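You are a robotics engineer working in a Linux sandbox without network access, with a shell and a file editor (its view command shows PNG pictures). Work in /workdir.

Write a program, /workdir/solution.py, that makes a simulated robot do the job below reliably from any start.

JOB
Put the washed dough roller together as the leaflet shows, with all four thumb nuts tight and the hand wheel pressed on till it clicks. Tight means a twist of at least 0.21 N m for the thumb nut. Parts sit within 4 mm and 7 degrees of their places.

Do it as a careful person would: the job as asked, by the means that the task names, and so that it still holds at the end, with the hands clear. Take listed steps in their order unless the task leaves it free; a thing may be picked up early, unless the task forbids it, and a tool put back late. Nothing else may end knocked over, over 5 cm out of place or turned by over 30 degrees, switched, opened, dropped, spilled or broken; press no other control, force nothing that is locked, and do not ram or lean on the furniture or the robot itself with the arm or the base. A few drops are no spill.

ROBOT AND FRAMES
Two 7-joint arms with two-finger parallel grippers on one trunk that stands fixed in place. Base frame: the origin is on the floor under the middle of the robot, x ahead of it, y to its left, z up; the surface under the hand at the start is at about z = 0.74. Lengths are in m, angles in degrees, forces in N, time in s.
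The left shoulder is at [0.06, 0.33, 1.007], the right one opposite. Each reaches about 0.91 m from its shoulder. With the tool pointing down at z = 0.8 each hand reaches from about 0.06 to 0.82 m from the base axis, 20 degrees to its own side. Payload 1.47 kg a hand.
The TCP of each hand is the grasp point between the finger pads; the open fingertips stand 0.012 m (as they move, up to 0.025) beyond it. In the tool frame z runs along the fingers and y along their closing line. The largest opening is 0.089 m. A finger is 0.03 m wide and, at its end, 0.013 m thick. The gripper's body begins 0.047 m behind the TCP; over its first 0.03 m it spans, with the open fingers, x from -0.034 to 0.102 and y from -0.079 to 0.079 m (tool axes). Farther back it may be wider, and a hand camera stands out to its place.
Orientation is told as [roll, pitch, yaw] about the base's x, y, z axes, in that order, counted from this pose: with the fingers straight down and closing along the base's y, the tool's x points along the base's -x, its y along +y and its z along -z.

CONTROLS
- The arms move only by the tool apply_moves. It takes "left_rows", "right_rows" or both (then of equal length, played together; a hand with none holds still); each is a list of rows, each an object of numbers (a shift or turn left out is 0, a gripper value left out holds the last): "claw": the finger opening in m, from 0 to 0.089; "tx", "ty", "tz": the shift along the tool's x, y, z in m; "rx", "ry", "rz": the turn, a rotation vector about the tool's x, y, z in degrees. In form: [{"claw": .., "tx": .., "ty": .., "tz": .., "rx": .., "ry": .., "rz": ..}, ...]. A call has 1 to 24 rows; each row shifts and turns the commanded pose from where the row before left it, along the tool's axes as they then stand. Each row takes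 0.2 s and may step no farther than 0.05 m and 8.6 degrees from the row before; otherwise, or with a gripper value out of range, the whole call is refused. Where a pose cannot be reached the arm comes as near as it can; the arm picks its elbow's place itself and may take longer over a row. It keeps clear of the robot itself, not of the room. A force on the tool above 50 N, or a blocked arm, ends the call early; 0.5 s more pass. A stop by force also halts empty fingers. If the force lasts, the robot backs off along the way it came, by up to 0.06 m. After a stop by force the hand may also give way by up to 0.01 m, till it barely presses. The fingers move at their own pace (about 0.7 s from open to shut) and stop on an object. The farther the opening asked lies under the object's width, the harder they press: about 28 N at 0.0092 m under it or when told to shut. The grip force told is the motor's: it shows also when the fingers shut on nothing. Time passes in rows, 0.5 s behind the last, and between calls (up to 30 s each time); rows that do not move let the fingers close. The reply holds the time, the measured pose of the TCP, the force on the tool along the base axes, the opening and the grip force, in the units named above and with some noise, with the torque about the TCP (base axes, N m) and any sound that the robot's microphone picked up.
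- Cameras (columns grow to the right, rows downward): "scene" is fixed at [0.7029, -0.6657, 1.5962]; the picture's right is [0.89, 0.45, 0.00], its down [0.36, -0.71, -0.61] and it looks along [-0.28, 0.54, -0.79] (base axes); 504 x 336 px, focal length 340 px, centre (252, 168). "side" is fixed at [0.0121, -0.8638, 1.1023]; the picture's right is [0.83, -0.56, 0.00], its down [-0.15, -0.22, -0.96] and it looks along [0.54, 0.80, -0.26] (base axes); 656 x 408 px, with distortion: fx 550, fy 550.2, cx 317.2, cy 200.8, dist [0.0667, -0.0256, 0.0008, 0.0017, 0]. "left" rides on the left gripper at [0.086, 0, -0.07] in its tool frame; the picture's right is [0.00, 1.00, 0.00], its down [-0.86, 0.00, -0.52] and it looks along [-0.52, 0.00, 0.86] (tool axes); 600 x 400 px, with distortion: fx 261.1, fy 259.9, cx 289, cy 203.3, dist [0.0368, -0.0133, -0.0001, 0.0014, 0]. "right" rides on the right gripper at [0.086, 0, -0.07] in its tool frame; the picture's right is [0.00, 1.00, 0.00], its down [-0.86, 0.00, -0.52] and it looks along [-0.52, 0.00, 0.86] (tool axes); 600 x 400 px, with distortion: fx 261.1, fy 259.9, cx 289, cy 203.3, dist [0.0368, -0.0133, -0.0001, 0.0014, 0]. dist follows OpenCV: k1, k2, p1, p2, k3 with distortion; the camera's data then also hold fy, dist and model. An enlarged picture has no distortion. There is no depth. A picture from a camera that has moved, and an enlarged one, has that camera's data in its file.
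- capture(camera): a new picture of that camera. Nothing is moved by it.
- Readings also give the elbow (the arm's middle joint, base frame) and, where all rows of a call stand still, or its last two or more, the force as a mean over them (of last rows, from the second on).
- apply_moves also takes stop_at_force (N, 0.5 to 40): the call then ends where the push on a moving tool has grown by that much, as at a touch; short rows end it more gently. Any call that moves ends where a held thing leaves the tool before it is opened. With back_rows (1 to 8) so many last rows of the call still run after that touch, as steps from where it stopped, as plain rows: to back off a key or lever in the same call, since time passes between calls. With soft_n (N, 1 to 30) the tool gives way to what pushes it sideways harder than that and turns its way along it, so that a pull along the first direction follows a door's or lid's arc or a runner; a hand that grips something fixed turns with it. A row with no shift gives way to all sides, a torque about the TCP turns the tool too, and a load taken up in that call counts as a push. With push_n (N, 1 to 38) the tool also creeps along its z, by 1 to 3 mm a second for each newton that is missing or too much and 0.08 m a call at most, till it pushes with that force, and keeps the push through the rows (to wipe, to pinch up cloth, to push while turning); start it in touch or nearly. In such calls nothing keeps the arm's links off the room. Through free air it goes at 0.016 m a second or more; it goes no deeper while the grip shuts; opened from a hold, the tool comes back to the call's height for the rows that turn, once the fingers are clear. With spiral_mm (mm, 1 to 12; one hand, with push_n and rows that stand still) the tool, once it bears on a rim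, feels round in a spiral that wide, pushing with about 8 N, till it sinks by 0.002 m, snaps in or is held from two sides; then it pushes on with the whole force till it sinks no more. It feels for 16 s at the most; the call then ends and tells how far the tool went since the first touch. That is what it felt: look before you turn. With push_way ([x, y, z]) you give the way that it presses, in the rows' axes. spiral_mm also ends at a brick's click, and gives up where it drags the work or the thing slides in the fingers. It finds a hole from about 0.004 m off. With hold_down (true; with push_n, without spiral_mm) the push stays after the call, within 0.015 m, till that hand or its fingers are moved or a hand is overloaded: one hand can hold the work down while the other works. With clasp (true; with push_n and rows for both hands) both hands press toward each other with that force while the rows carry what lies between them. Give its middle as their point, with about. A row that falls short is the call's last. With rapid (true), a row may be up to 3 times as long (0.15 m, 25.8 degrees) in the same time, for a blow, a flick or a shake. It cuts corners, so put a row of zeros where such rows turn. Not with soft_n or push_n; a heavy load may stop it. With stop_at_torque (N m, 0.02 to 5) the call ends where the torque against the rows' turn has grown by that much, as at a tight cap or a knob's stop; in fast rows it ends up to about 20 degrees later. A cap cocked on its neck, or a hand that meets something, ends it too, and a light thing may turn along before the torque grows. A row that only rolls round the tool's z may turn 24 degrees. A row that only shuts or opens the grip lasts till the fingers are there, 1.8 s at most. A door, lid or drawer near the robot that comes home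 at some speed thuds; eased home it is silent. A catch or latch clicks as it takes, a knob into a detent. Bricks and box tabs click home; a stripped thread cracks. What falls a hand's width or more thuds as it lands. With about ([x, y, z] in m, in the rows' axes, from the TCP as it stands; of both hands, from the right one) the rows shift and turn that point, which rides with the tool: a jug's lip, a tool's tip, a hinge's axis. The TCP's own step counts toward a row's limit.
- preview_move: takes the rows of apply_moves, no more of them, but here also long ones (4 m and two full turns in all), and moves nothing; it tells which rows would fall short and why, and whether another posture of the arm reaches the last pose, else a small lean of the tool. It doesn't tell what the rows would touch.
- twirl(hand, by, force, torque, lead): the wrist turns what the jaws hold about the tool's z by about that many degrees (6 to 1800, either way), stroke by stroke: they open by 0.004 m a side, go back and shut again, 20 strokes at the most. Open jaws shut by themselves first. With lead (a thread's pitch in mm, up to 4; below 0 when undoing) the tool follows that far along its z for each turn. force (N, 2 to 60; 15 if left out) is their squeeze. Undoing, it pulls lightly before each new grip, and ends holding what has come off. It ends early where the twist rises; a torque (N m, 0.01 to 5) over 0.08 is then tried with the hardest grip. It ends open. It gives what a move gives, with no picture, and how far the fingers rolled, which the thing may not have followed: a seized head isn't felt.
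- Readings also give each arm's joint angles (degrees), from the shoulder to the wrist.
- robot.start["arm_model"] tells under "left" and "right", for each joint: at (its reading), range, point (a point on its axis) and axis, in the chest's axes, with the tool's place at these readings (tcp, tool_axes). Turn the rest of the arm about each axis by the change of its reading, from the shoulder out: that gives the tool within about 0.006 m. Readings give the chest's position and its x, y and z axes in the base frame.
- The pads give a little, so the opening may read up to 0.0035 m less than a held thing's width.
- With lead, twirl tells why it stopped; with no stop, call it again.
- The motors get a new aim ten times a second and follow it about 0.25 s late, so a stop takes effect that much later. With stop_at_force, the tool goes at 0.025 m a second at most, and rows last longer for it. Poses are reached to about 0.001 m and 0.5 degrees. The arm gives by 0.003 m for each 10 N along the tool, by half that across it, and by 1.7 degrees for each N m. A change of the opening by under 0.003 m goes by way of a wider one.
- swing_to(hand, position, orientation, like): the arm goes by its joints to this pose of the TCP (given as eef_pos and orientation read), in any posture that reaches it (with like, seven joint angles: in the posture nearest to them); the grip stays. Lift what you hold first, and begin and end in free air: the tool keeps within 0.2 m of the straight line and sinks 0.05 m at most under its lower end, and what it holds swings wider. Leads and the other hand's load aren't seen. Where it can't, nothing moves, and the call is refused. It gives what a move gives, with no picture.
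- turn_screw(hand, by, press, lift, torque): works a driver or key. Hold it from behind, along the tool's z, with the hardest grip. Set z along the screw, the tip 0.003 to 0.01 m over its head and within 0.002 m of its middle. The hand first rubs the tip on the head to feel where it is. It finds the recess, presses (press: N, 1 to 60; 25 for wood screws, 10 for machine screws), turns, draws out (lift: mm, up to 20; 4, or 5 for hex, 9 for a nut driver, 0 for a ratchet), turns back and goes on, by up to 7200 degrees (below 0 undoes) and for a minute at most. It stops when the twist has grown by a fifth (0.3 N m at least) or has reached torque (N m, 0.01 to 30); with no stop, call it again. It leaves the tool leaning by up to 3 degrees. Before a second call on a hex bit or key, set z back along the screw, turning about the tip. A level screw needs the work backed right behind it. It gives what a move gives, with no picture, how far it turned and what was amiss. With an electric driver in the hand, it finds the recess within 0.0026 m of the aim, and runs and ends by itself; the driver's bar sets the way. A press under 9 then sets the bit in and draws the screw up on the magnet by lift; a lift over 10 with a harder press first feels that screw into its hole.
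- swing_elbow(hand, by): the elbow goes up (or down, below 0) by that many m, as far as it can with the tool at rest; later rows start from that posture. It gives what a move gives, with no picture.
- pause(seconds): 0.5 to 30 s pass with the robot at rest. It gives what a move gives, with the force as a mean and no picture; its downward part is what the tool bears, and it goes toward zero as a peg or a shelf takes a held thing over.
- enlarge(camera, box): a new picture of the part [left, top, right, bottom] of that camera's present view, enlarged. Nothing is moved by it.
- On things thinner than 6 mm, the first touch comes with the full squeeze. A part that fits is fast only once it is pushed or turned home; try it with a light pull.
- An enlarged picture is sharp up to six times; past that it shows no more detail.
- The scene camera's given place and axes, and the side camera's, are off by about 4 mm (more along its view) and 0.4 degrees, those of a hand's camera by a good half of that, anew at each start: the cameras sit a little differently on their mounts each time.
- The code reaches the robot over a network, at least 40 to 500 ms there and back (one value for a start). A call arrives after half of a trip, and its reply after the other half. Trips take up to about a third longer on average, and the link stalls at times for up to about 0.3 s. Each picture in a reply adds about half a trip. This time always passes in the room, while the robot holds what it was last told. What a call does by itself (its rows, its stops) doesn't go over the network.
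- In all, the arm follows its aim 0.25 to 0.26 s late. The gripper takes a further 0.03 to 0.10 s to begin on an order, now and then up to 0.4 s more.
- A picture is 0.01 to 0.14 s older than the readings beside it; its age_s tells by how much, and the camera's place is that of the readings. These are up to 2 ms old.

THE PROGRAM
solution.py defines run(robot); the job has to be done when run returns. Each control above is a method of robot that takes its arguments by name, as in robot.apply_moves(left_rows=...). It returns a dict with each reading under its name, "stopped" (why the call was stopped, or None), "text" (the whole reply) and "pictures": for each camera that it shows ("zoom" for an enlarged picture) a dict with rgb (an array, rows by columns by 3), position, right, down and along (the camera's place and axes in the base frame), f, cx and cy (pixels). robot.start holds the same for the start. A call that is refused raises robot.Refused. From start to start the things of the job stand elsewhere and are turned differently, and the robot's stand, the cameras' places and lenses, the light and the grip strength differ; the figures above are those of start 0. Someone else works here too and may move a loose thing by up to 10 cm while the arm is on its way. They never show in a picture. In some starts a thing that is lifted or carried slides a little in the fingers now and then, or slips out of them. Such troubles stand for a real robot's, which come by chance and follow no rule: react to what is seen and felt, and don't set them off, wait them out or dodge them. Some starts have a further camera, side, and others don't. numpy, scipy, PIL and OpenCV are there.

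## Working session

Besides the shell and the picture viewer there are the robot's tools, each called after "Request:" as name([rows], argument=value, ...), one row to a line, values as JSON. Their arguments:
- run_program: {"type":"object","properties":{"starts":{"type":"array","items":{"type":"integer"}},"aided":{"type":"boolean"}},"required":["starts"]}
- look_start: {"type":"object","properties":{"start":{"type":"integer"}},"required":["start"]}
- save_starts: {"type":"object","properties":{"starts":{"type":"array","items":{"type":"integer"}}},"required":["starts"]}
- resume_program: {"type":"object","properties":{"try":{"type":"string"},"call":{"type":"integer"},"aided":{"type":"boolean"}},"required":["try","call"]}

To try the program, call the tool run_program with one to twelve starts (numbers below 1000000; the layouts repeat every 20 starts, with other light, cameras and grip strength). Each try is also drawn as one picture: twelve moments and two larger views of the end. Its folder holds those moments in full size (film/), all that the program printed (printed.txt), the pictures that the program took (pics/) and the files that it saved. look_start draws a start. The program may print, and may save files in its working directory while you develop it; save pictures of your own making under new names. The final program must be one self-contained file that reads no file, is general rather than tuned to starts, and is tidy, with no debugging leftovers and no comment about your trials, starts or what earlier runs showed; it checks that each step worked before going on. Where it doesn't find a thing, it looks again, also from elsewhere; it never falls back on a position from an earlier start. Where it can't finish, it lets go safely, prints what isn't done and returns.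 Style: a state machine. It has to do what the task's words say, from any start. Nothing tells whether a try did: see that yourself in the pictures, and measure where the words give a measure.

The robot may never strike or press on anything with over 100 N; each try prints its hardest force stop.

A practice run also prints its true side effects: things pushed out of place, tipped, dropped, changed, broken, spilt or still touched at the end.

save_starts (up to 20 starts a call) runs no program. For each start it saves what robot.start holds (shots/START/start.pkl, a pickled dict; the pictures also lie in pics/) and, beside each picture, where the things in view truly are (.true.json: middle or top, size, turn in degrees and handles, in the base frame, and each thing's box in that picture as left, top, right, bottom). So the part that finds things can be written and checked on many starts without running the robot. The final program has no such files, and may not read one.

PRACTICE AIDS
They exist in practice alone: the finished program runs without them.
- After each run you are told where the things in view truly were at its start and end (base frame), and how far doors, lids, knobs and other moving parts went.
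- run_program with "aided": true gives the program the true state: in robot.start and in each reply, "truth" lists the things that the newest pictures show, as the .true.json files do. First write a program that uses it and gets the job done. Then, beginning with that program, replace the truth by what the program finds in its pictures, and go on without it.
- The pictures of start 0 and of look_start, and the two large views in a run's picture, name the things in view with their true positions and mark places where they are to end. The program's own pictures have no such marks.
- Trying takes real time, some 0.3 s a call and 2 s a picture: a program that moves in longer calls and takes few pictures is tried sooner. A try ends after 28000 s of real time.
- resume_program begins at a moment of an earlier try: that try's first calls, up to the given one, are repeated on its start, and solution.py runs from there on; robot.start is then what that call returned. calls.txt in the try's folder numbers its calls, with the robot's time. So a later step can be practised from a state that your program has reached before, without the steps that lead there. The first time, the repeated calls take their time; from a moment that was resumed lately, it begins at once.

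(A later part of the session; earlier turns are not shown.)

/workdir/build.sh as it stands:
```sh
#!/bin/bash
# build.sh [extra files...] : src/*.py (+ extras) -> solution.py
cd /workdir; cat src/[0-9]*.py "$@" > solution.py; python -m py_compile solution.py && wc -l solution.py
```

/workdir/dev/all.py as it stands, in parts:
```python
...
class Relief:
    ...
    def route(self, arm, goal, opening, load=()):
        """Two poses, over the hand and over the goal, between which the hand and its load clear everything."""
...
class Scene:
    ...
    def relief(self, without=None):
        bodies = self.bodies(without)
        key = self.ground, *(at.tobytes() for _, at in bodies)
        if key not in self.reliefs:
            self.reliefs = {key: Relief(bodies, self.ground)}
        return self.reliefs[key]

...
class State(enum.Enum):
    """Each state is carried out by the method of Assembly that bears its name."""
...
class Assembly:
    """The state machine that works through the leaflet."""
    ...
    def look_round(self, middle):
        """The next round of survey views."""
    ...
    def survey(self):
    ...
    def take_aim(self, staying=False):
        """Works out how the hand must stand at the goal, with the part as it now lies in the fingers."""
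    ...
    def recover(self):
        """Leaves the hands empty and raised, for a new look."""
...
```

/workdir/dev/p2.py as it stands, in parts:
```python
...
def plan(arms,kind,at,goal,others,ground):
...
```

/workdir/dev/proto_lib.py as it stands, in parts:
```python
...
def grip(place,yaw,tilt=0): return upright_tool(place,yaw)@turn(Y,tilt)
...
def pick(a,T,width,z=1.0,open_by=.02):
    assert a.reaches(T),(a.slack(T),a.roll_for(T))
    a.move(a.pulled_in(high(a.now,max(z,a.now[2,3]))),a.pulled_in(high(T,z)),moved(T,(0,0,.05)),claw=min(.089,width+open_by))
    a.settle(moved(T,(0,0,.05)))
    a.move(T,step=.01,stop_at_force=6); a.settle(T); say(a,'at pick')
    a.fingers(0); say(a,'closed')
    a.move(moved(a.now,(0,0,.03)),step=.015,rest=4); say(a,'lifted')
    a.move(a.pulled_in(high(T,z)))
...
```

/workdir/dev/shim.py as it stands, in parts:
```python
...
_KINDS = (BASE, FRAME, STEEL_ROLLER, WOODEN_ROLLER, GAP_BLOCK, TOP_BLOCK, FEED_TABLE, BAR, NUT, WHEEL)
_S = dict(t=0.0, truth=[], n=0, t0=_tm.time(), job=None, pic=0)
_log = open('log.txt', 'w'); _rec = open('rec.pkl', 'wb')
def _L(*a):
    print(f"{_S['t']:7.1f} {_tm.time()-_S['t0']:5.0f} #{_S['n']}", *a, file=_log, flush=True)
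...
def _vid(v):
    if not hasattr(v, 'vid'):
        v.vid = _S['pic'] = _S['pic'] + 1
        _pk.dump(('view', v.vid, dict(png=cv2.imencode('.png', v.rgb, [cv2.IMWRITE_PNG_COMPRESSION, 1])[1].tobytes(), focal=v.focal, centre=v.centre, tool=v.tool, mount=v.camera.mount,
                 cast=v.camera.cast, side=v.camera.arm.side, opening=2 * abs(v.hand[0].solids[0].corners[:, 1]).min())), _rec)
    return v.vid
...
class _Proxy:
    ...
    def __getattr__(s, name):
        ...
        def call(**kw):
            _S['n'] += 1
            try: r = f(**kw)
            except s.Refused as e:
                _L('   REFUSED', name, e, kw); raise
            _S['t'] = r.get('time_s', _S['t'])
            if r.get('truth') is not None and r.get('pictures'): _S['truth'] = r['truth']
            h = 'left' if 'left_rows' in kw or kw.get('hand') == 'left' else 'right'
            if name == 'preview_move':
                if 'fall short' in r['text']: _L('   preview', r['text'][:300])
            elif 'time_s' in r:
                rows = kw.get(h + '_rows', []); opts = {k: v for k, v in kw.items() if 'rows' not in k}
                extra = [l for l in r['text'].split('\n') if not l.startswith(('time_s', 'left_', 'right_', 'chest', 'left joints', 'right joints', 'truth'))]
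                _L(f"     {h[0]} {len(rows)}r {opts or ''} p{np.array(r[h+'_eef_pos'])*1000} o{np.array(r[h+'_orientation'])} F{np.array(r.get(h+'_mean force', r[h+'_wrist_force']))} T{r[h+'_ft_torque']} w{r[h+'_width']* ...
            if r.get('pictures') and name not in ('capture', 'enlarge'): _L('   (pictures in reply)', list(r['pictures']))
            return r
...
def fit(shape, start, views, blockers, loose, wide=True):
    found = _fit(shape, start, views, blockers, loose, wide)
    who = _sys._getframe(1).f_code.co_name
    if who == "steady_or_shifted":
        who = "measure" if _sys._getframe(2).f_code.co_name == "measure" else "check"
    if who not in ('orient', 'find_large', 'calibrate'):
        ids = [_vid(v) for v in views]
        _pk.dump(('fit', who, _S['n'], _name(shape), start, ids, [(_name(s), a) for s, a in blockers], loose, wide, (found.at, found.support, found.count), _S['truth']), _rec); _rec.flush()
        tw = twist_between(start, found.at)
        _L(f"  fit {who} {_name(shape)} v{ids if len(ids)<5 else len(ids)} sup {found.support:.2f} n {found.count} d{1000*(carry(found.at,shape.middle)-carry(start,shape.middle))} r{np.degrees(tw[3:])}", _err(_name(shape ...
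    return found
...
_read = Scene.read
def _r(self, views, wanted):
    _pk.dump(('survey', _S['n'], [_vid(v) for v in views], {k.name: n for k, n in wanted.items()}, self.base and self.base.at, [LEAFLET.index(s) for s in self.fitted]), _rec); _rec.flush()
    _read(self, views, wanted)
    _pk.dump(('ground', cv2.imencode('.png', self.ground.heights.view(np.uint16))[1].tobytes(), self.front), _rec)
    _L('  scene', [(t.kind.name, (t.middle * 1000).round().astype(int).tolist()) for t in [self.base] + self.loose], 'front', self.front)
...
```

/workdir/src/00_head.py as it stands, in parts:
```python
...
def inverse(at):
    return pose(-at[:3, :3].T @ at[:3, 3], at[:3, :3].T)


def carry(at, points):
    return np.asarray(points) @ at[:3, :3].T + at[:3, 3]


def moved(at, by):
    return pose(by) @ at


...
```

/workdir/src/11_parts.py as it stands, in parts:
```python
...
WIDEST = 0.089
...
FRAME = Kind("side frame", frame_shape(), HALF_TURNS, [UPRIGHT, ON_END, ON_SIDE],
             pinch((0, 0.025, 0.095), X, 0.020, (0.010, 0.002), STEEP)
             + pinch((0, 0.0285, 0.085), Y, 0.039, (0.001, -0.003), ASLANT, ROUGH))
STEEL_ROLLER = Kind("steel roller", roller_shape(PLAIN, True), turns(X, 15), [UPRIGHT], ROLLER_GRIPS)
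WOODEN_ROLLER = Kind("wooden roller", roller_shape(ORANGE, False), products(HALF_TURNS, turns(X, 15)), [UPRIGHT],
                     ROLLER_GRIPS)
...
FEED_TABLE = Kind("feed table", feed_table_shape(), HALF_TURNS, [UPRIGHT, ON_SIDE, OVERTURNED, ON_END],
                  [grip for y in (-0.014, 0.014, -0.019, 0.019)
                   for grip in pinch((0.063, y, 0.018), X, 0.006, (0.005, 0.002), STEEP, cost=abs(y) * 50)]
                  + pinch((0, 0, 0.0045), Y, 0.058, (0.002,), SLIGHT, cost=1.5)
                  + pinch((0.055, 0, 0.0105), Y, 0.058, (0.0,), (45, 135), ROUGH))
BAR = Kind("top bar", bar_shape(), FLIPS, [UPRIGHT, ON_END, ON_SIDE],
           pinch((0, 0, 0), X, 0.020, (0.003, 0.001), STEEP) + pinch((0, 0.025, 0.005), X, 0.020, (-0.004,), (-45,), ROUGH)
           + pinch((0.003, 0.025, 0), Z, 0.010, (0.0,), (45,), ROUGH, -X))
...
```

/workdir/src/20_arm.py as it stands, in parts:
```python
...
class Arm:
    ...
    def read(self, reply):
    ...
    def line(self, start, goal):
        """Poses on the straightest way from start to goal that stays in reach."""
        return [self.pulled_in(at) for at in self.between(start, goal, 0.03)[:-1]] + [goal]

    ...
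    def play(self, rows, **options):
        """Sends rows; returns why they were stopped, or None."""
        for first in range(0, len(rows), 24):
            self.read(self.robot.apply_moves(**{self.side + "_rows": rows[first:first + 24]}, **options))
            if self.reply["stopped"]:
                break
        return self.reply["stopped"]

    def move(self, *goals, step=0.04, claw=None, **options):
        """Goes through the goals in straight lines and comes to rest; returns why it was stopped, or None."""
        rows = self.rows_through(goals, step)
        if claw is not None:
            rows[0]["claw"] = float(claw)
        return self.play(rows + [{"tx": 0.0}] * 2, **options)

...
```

```bash
cd /workdir && python3 - <<'EOF'
s=open('dev/shim.py').read()
s=s.replace("cv2.imencode('.png', v.rgb, [cv2.IMWRITE_PNG_COMPRESSION, 1])","cv2.imencode('.jpg', v.rgb, [cv2.IMWRITE_JPEG_QUALITY, 98, cv2.IMWRITE_JPEG_SAMPLING_FACTOR, cv2.IMWRITE_JPEG_SAMPLING_FACTOR_444])")
s=s.replace("if who not in ('orient', 'find_large', 'calibrate'):","if who not in ('orient', 'find_large', 'calibrate', '<genexpr>', 'find_astray', 'take_on'):")
s=s.replace("def _r(self, views, wanted):","def _r(self, views, wanted, *more):").replace("    _read(self, views, wanted)\n","    _read(self, views, wanted, *more)\n    _pk.dump(('loose', [(t.kind.name, t.at, t.exact) for t in self.loose], list(_S['all'].values())), _rec); _S['all'] = {}\n")
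s=s.replace("job=None, pic=0)","job=None, pic=0, all={})")
s=s.replace("_S['truth'] = r['truth']\n","_S['truth'] = r['truth']; _S['all'].update({(t['name'], tuple(np.round(t['centre'], 2))): t for t in r['truth']})\n")
open('dev/shim.py','w').write(s)
EOF
cat > dev/collect_drops.py <<'EOF'

# ================= dev: drops one part of each large kind, surveying after each =================
def _collect(self):
    self.survey(); rng = np.random.default_rng(int(abs(self.arms[0].angles).sum() * 10) + int(self.scene.base.at[0, 3] * 1e4))
    for kind in (FEED_TABLE, BAR, WOODEN_ROLLER, STEEL_ROLLER, FRAME):
        try:
            self.part = next(t for t in self.scene.loose if t.kind is kind); self.close_views = []
            if self.plan() is not State.PICK: continue
            self.pick(); self.take_aim(); arm = self.arm
            goal = moved(self.aim.tool, self.goal.waiting)
            raised, over = self.scene.relief().route(arm, goal, arm.width, carry(inverse(self.grip.at), kind.shape.points))
            share = rng.choice((-0.5, 0, 0, 0.4)) if kind is FRAME else rng.choice((-0.5, 0, 0.3, 0.6, 0.85))
            if share < 0: raised = moved(arm.now, 0.5 * (raised[:3, 3] - arm.now[:3, 3]))
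            arm.move(*arm.line(arm.now, raised)); line = arm.line(arm.now, over)
            if share > 0: arm.move(*line[:max(1, int(share * len(line)))])
            _L('INJECT', kind.name, share, arm.now[:3, 3] * 1000)
            arm.play([{"claw": min(self.grip.width + 0.012, WIDEST)}] + [{"tx": 0.0}] * 4); self.grip = None
            self.recover()
            views = self.look_round(self.scene.base.at[1, 3])
            if kind is FRAME: views += self.look_round(self.scene.base.at[1, 3])
            self.scene.read(views, collections.Counter(step.kind for step in self.todo))
        except (Trouble, StopIteration) as e:
            _L('skipped', kind.name, repr(e)); self.troubles = 0; self.recover()
Assembly.run = _collect
EOF
./build.sh dev/shim.py dev/collect_drops.py
```

```text
2257 solution.py
```

Request:
run_program(starts=[60,61,62,64,77,78], aided=true)

```text
start 60: the program ran to its end; ended at 422 s after 217 calls; force stops 0; side effects: none; picture: runs/024_start60/film.png
truly, at the start (base frame, m): roller base middle [0.379, -0.058, 0.821], turned 95.0 degrees; steel roller middle [0.381, 0.25, 0.769], turned -180.0 degrees; wooden roller middle [0.456, 0.26, 0.769], turned -180.0 degrees; side frame middle [0.56, -0.24, 0.81], turned -90.0 degrees; gap block middle [0.469, -0.375, 0.765], turned -102.0 degrees; top block middle [0.732, -0.353, 0.753], turned -149.0 degrees; top bar middle [0.615, 0.335, 0.761], turned -180.0 degrees; feed table middle [0.734, 0.276, 0.753], turned 73.0 degrees; side frame middle [0.56, -0.31, 0.81], turned -90.0 degrees; gap block middle [0.518, -0.172, 0.756], turned 53.0 degrees; top block middle [0.424, -0.296, 0.762], turned 27.0 degrees; top bar middle [0.615, 0.185, 0.761],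 turned -180.0 degrees; feed table middle [0.537, 0.288, 0.762], turned -99.0 degrees; hand wheel middle [0.561, -0.412, 0.775], turned 178.0 degrees; thumb nut middle [0.69, -0.294, 0.747], turned -169.0 degrees; thumb nut middle [0.575, -0.117, 0.747], turned -59.0 degrees
truly, at the end (base frame, m): roller base middle [0.379, -0.058, 0.821], turned 95.0 degrees; steel roller middle [0.403, -0.012, 0.795], turned -154.0 degrees; wooden roller middle [0.363, 0.037, 0.774], turned 171.0 degrees; side frame middle [0.68, -0.296, 0.764], turned 40.0 degrees; gap block middle [0.469, -0.375, 0.765], turned -102.0 degrees; top block middle [0.732, -0.353, 0.753], turned -149.0 degrees; top bar middle [0.43, 0.086, 0.756], turned 117.0 degrees; feed table middle [0.493, 0.098, 0.761], turned 76.0 degrees; side frame middle [0.56, -0.31, 0.81], turned -90.0 degrees; gap block middle [0.518, -0.172, 0.756], turned 53.0 degrees; top block middle [0.424, -0.296, 0.762], turned 27.0 degrees; top bar middle [0.615, 0.185, 0.761], turned -180.0 degrees; feed table middle [0.537, 0.288, 0.762], turned -99.0 degrees; hand wheel middle [0.561, -0.412, 0.775], turned 178.0 degrees; thumb nut middle [0.695, -0.295, 0.747], turned -170.0 degrees; thumb nut middle [0.575, -0.117, 0.747], turned -59.0 degrees
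sim 421 s, real 531 s, cpu 53 s, 217 calls, 316 MB

start 61: the program ran to its end; ended at 411 s after 218 calls; force stops 0; side effects: none; picture: runs/024_start61/film.png
truly, at the start (base frame, m): roller base middle [0.49, 0.089, 0.821], turned 12.0 degrees; steel roller middle [0.381, 0.4, 0.769], turned -180.0 degrees; wooden roller middle [0.456, 0.41, 0.769], turned -180.0 degrees; side frame middle [0.56, -0.09, 0.81], turned -90.0 degrees; gap block middle [0.562, -0.348, 0.756], turned -31.0 degrees; top block middle [0.324, -0.01, 0.753], turned 41.0 degrees; top bar middle [0.615, 0.485, 0.761], turned -180.0 degrees; feed table middle [0.535, 0.491, 0.762], turned -90.0 degrees; side frame middle [0.56, -0.16, 0.81], turned -90.0 degrees; gap block middle [0.474, -0.065, 0.765], turned 168.0 degrees; top block middle [0.321, -0.224, 0.753], turned -73.0 degrees; top bar middle [0.615, 0.335, 0.761], turned -180.0 degrees; feed table middle [0.492, 0.27, 0.762], turned 179.0 degrees; hand wheel middle [0.561, -0.262, 0.775], turned 178.0 degrees; thumb nut middle [0.325, -0.072, 0.747], turned 134.0 degrees; thumb nut middle [0.47, -0.241, 0.756], turned -93.0 degrees
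truly, at the end (base frame, m): roller base middle [0.49, 0.089, 0.821], turned 12.0 degrees; steel roller middle [0.377, 0.348, 0.771], turned -25.0 degrees; wooden roller middle [0.483, 0.19, 0.769], turned -25.0 degrees; side frame middle [0.447, -0.169, 0.759], turned -131.0 degrees; gap block middle [0.562, -0.348, 0.756], turned -31.0 degrees; top block middle [0.324, -0.01, 0.753], turned 41.0 degrees; top bar middle [0.616, 0.485, 0.761], turned -180.0 degrees; feed table middle [0.536, 0.491, 0.762], turned -90.0 degrees; side frame middle [0.56, -0.16, 0.81], turned -90.0 degrees; gap block middle [0.379, -0.011, 0.757], turned 19.0 degrees; top block middle [0.321, -0.224, 0.753], turned -73.0 degrees; top bar middle [0.636, 0.214, 0.75], turned 177.0 degrees; feed table middle [0.474, 0.298, 0.762], turned -147.0 degrees; hand wheel middle [0.561, -0.262, 0.775], turned 178.0 degrees; thumb nut middle [0.325, -0.072, 0.747], turned 134.0 degrees; thumb nut middle [0.468, -0.289, 0.756], turned 47.0 degrees
sim 411 s, real 492 s, cpu 49 s, 218 calls, 317 MB

start 62: the program ran to its end; ended at 403 s after 204 calls; force stops 0; side effects: roll drive on the floor; picture: runs/024_start62/film.png
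truly, at the start (base frame, m): roller base middle [0.42, 0.16, 0.821], turned -90.0 degrees; steel roller middle [0.333, 0.448, 0.769], turned 180.0 degrees; wooden roller middle [0.408, 0.459, 0.769], turned 180.0 degrees; side frame middle [0.51, -0.04, 0.81], turned -90.0 degrees; gap block middle [0.295, -0.314, 0.756], turned 25.0 degrees; top block middle [0.292, 0.11, 0.753], turned 156.0 degrees; top bar middle [0.568, 0.533, 0.761], turned 180.0 degrees; feed table middle [0.511, 0.566, 0.762], turned 92.0 degrees; side frame middle [0.51, -0.11, 0.81], turned -90.0 degrees; gap block middle [0.276, -0.26, 0.756], turned 146.0 degrees; top block middle [0.424, -0.054, 0.762], turned 25.0 degrees; top bar middle [0.567, 0.383, 0.761], turned 180.0 degrees; feed table middle [0.487, 0.377, 0.762], turned -90.0 degrees; hand wheel middle [0.511, -0.212, 0.775], turned 178.0 degrees; thumb nut middle [0.437, -0.309, 0.747], turned -173.0 degrees; thumb nut middle [0.583, 0.219, 0.747], turned 101.0 degrees
truly, at the end (base frame, m): roller base middle [0.42, 0.16, 0.821], turned -90.0 degrees; steel roller middle [-0.69, 0.601, 0.02], turned -23.0 degrees; wooden roller middle [0.429, 0.375, 0.775], turned 130.0 degrees; side frame middle [0.527, -0.085, 0.806], turned -90.0 degrees; gap block middle [0.295, -0.314, 0.756], turned 25.0 degrees; top block middle [0.292, 0.11, 0.753], turned 156.0 degrees; top bar middle [0.568, 0.534, 0.761], turned 179.0 degrees; feed table middle [0.513, 0.575, 0.762], turned 92.0 degrees; side frame middle [0.51, -0.125, 0.811], turned -90.0 degrees; gap block middle [0.276, -0.26, 0.756], turned 146.0 degrees; top block middle [0.424, -0.054, 0.762], turned 25.0 degrees; top bar middle [0.563, 0.385, 0.761], turned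 -179.0 degrees; feed table middle [0.487, 0.378, 0.762], turned -91.0 degrees; hand wheel middle [0.511, -0.212, 0.775], turned 178.0 degrees; thumb nut middle [0.437, -0.309, 0.747], turned -173.0 degrees; thumb nut middle [0.583, 0.219, 0.747], turned 101.0 degrees
sim 403 s, real 500 s, cpu 56 s, 204 calls, 305 MB

start 64: the program ran to its end; ended at 414 s after 214 calls; force stops 0; side effects: roll drive on the floor; roll idle was dropped, not set down; roll table0 was dropped, not set down; roll side0 was dropped, not set down; roll drive was dropped, not set down; picture: runs/024_start64/film.png
truly, at the start (base frame, m): roller base middle [0.408, 0.004, 0.821], turned -86.0 degrees; steel roller middle [0.333, 0.282, 0.769], turned -173.0 degrees; wooden roller middle [0.406, 0.301, 0.769], turned -173.0 degrees; side frame middle [0.51, -0.19, 0.81], turned -90.0 degrees; gap block middle [0.532, -0.111, 0.754], turned 78.0 degrees; top block middle [0.426, -0.242, 0.762], turned -143.0 degrees; top bar middle [0.555, 0.394, 0.761], turned -173.0 degrees; feed table middle [0.708, 0.349, 0.753], turned 44.0 degrees; side frame middle [0.51, -0.26, 0.81], turned -90.0 degrees; gap block middle [0.521, -0.032, 0.756], turned -13.0 degrees; top block middle [0.421, -0.165, 0.762], turned 32.0 degrees; top bar middle [0.573, 0.245, 0.761], turned -173.0 degrees; feed table middle [0.494, 0.23, 0.762], turned -83.0 degrees; hand wheel middle [0.511, -0.362, 0.775], turned 178.0 degrees; thumb nut middle [0.29, 0.056, 0.747], turned 119.0 degrees; thumb nut middle [0.589, -0.392, 0.751], turned -56.0 degrees
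truly, at the end (base frame, m): roller base middle [0.408, 0.004, 0.821], turned -86.0 degrees; steel roller middle [0.092, 0.246, 0.056], turned -164.0 degrees; wooden roller middle [0.425, 0.127, 0.773], turned 159.0 degrees; side frame middle [0.642, -0.239, 0.755], turned -180.0 degrees; gap block middle [0.532, -0.111, 0.754], turned 78.0 degrees; top block middle [0.426, -0.242, 0.762], turned -143.0 degrees; top bar middle [0.557, 0.394, 0.761], turned -174.0 degrees; feed table middle [0.72, 0.355, 0.753], turned 16.0 degrees; side frame middle [0.51, -0.26, 0.81], turned -90.0 degrees; gap block middle [0.521, -0.032, 0.756], turned -13.0 degrees; top block middle [0.421, -0.165, 0.762], turned 32.0 degrees; top bar middle [0.436, 0.126, 0.745], turned 94.0 degrees; feed table middle [0.494, 0.23, 0.762], turned -83.0 degrees; hand wheel middle [0.511, -0.362, 0.775], turned 178.0 degrees; thumb nut middle [0.29, 0.056, 0.747], turned 119.0 degrees; thumb nut middle [0.589, -0.392, 0.751], turned -55.0 degrees
sim 413 s, real 567 s, cpu 65 s, 214 calls, 320 MB

start 77: the program ran to its end; ended at 488 s after 218 calls; force stops 0; side effects: roll drive was dropped, not set down; roll table1 was dropped, not set down; roll side0 was dropped, not set down; roll idle was dropped, not set down; picture: runs/024_start77/film.png
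truly, at the start (base frame, m): roller base middle [0.465, 0.037, 0.821], turned -76.0 degrees; steel roller middle [0.432, 0.358, 0.769], turned -173.0 degrees; wooden roller middle [0.505, 0.377, 0.769], turned -173.0 degrees; side frame middle [0.61, -0.14, 0.81], turned -90.0 degrees; gap block middle [0.658, -0.037, 0.756], turned -88.0 degrees; top block middle [0.477, -0.218, 0.762], turned -166.0 degrees; top bar middle [0.654, 0.471, 0.761], turned -173.0 degrees; feed table middle [0.574, 0.467, 0.762], turned -83.0 degrees; side frame middle [0.61, -0.21, 0.81], turned -90.0 degrees; gap block middle [0.606, 0.034, 0.756], turned -47.0 degrees; top block middle [0.411, -0.32, 0.762], turned -57.0 degrees; top bar middle [0.672, 0.322, 0.761], turned -173.0 degrees; feed table middle [0.593, 0.306, 0.762], turned -83.0 degrees; hand wheel middle [0.611, -0.312, 0.775], turned 178.0 degrees; thumb nut middle [0.445, -0.384, 0.749], turned -136.0 degrees; thumb nut middle [0.551, -0.406, 0.747], turned 141.0 degrees
truly, at the end (base frame, m): roller base middle [0.465, 0.037, 0.821], turned -76.0 degrees; steel roller middle [0.455, 0.092, 0.774], turned -165.0 degrees; wooden roller middle [0.483, 0.289, 0.769], turned -172.0 degrees; side frame middle [0.594, -0.034, 0.758], turned 3.0 degrees; gap block middle [0.658, -0.037, 0.756], turned -88.0 degrees; top block middle [0.477, -0.218, 0.762], turned -166.0 degrees; top bar middle [0.492, 0.208, 0.745], turned 96.0 degrees; feed table middle [0.574, 0.467, 0.762], turned -83.0 degrees; side frame middle [0.61, -0.21, 0.81], turned -90.0 degrees; gap block middle [0.605, 0.217, 0.758], turned 113.0 degrees; top block middle [0.411, -0.32, 0.762], turned -57.0 degrees; top bar middle [0.672, 0.322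, 0.761], turned -173.0 degrees; feed table middle [0.594, 0.318, 0.762], turned -84.0 degrees; hand wheel middle [0.611, -0.312, 0.775], turned 178.0 degrees; thumb nut middle [0.445, -0.384, 0.749], turned -136.0 degrees; thumb nut middle [0.551, -0.406, 0.747], turned 141.0 degrees
sim 487 s, real 545 s, cpu 58 s, 218 calls, 315 MB

start 78: the program ran to its end; ended at 380 s after 192 calls; force stops 0; side effects: none; picture: runs/024_start78/film.png
truly, at the start (base frame, m): roller base middle [0.427, 0.084, 0.821], turned -91.0 degrees; steel roller middle [0.331, 0.4, 0.769], turned 180.0 degrees; wooden roller middle [0.406, 0.41, 0.769], turned -180.0 degrees; side frame middle [0.504, -0.089, 0.81], turned -90.0 degrees; gap block middle [0.277, 0.188, 0.756], turned 48.0 degrees; top block middle [0.31, -0.135, 0.762], turned 54.0 degrees; top bar middle [0.565, 0.485, 0.761], turned -180.0 degrees; feed table middle [0.485, 0.491, 0.762], turned -90.0 degrees; side frame middle [0.504, -0.159, 0.81], turned -90.0 degrees; gap block middle [0.299, 0.134, 0.756], turned -75.0 degrees; top block middle [0.428, -0.366, 0.753], turned 37.0 degrees; top bar middle [0.565, 0.335, 0.761], turned -180.0 degrees; feed table middle [0.566, 0.055, 0.753], turned 82.0 degrees; hand wheel middle [0.504, -0.261, 0.775], turned 177.0 degrees; thumb nut middle [0.372, -0.364, 0.747], turned -108.0 degrees; thumb nut middle [0.603, -0.061, 0.747], turned 17.0 degrees
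truly, at the end (base frame, m): roller base middle [0.427, 0.084, 0.821], turned -91.0 degrees; steel roller middle [0.372, 0.32, 0.769], turned -178.0 degrees; wooden roller middle [0.409, 0.409, 0.771], turned -172.0 degrees; side frame middle [0.522, -0.028, 0.772], turned -102.0 degrees; gap block middle [0.277, 0.188, 0.756], turned 48.0 degrees; top block middle [0.31, -0.135, 0.762], turned 54.0 degrees; top bar middle [0.568, 0.484, 0.761], turned -180.0 degrees; feed table middle [0.485, 0.491, 0.762], turned -90.0 degrees; side frame middle [0.504, -0.159, 0.81], turned -90.0 degrees; gap block middle [0.299, 0.134, 0.756], turned -75.0 degrees; top block middle [0.428, -0.366, 0.753], turned 37.0 degrees; top bar middle [0.565, 0.335, 0.761], turned -180.0 degrees; feed table middle [0.567, 0.053, 0.753], turned 82.0 degrees; hand wheel middle [0.504, -0.262, 0.775], turned 145.0 degrees; thumb nut middle [0.372, -0.364, 0.747], turned -108.0 degrees; thumb nut middle [0.603, -0.061, 0.747], turned 17.0 degrees
sim 380 s, real 471 s, cpu 49 s, 192 calls, 318 MB
```

```bash
cd /workdir; ls; ls src dev runs | head -150; wc -l src/*.py; cat build.sh
```

```text
__pycache__
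build.sh
dev
pics
runs
shots
solution.py
src
start0
dev:
all.py
brief.py
calib_try.py
collect.py
collect_drops.py
dims.py
dims_state.pkl
drops.py
e1.py
lg.sh
lib0.py
lib1.py
mos.py
off.py
p1.py
p2.py
p3.py
p4.py
p5.py
p6.py
proto_lib.py
rec.py
s7
shim.py
show.py
slides.py
src_018
src_022
src_v0
stack.py
sub.py
surveys.py
t1.py
t2.py
t3.py
t4.py
t5.py
t_block.py
t_cal.py
t_cal2.py
t_chart.py
t_d.py
t_find.py
t_later.py
t_leaf.py
t_lean.py
t_m.py
t_mc.py
t_nut.py
t_plan.py
t_plan2.py
t_scene.py
t_scene2.py
t_show.py
t_small.py
t_sw.py
t_sw2.py
t_z.py
tile.py
tile_left0.png
tile_left1.png
tile_right0.png
tile_right1.png
tile_scene0.png
tile_scene1.png
times.py
v.png
v0.png
v5.png

runs:
002_start1
003_start0
004_start0
005_start0
006_start0
007_start0
008_start1
008_start19
008_start5
009_start10
009_start11
009_start12
009_start15
009_start18
009_start19
009_start4
009_start6
009_start7
009_start8
010_start0
011_start0
012_start0
013_start0
014_start0
015_start0
016_start0
017_start0
017_start11
018_start0
018_start10
018_start19
018_start4
019_start0
020_start1
020_start19
020_start2
020_start3
021_start25
021_start26
021_start27
021_start28
021_start29
021_start31
022_start32
022_start33
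022_start34
022_start35
022_start36
022_start48
023_start30
023_start37
023_start38
023_start39
023_start40
023_start44
024_start60
024_start61
024_start62
024_start64
024_start77
024_start78

src:
00_head.py
10_shapes.py
11_parts.py
20_arm.py
30_camera.py
32_fit.py
34_find.py
36_relief.py
40_scene.py
45_plan.py
50_job.py
   112 src/00_head.py
   130 src/10_shapes.py
   286 src/11_parts.py
   175 src/20_arm.py
   136 src/30_camera.py
   186 src/32_fit.py
   195 src/34_find.py
    69 src/36_relief.py
   195 src/40_scene.py
   139 src/45_plan.py
   514 src/50_job.py
  2137 total
#!/bin/bash
# build.sh [extra files...] : src/*.py (+ extras) -> solution.py
cd /workdir; cat src/[0-9]*.py "$@" > solution.py; python -m py_compile solution.py && wc -l solution.py
```

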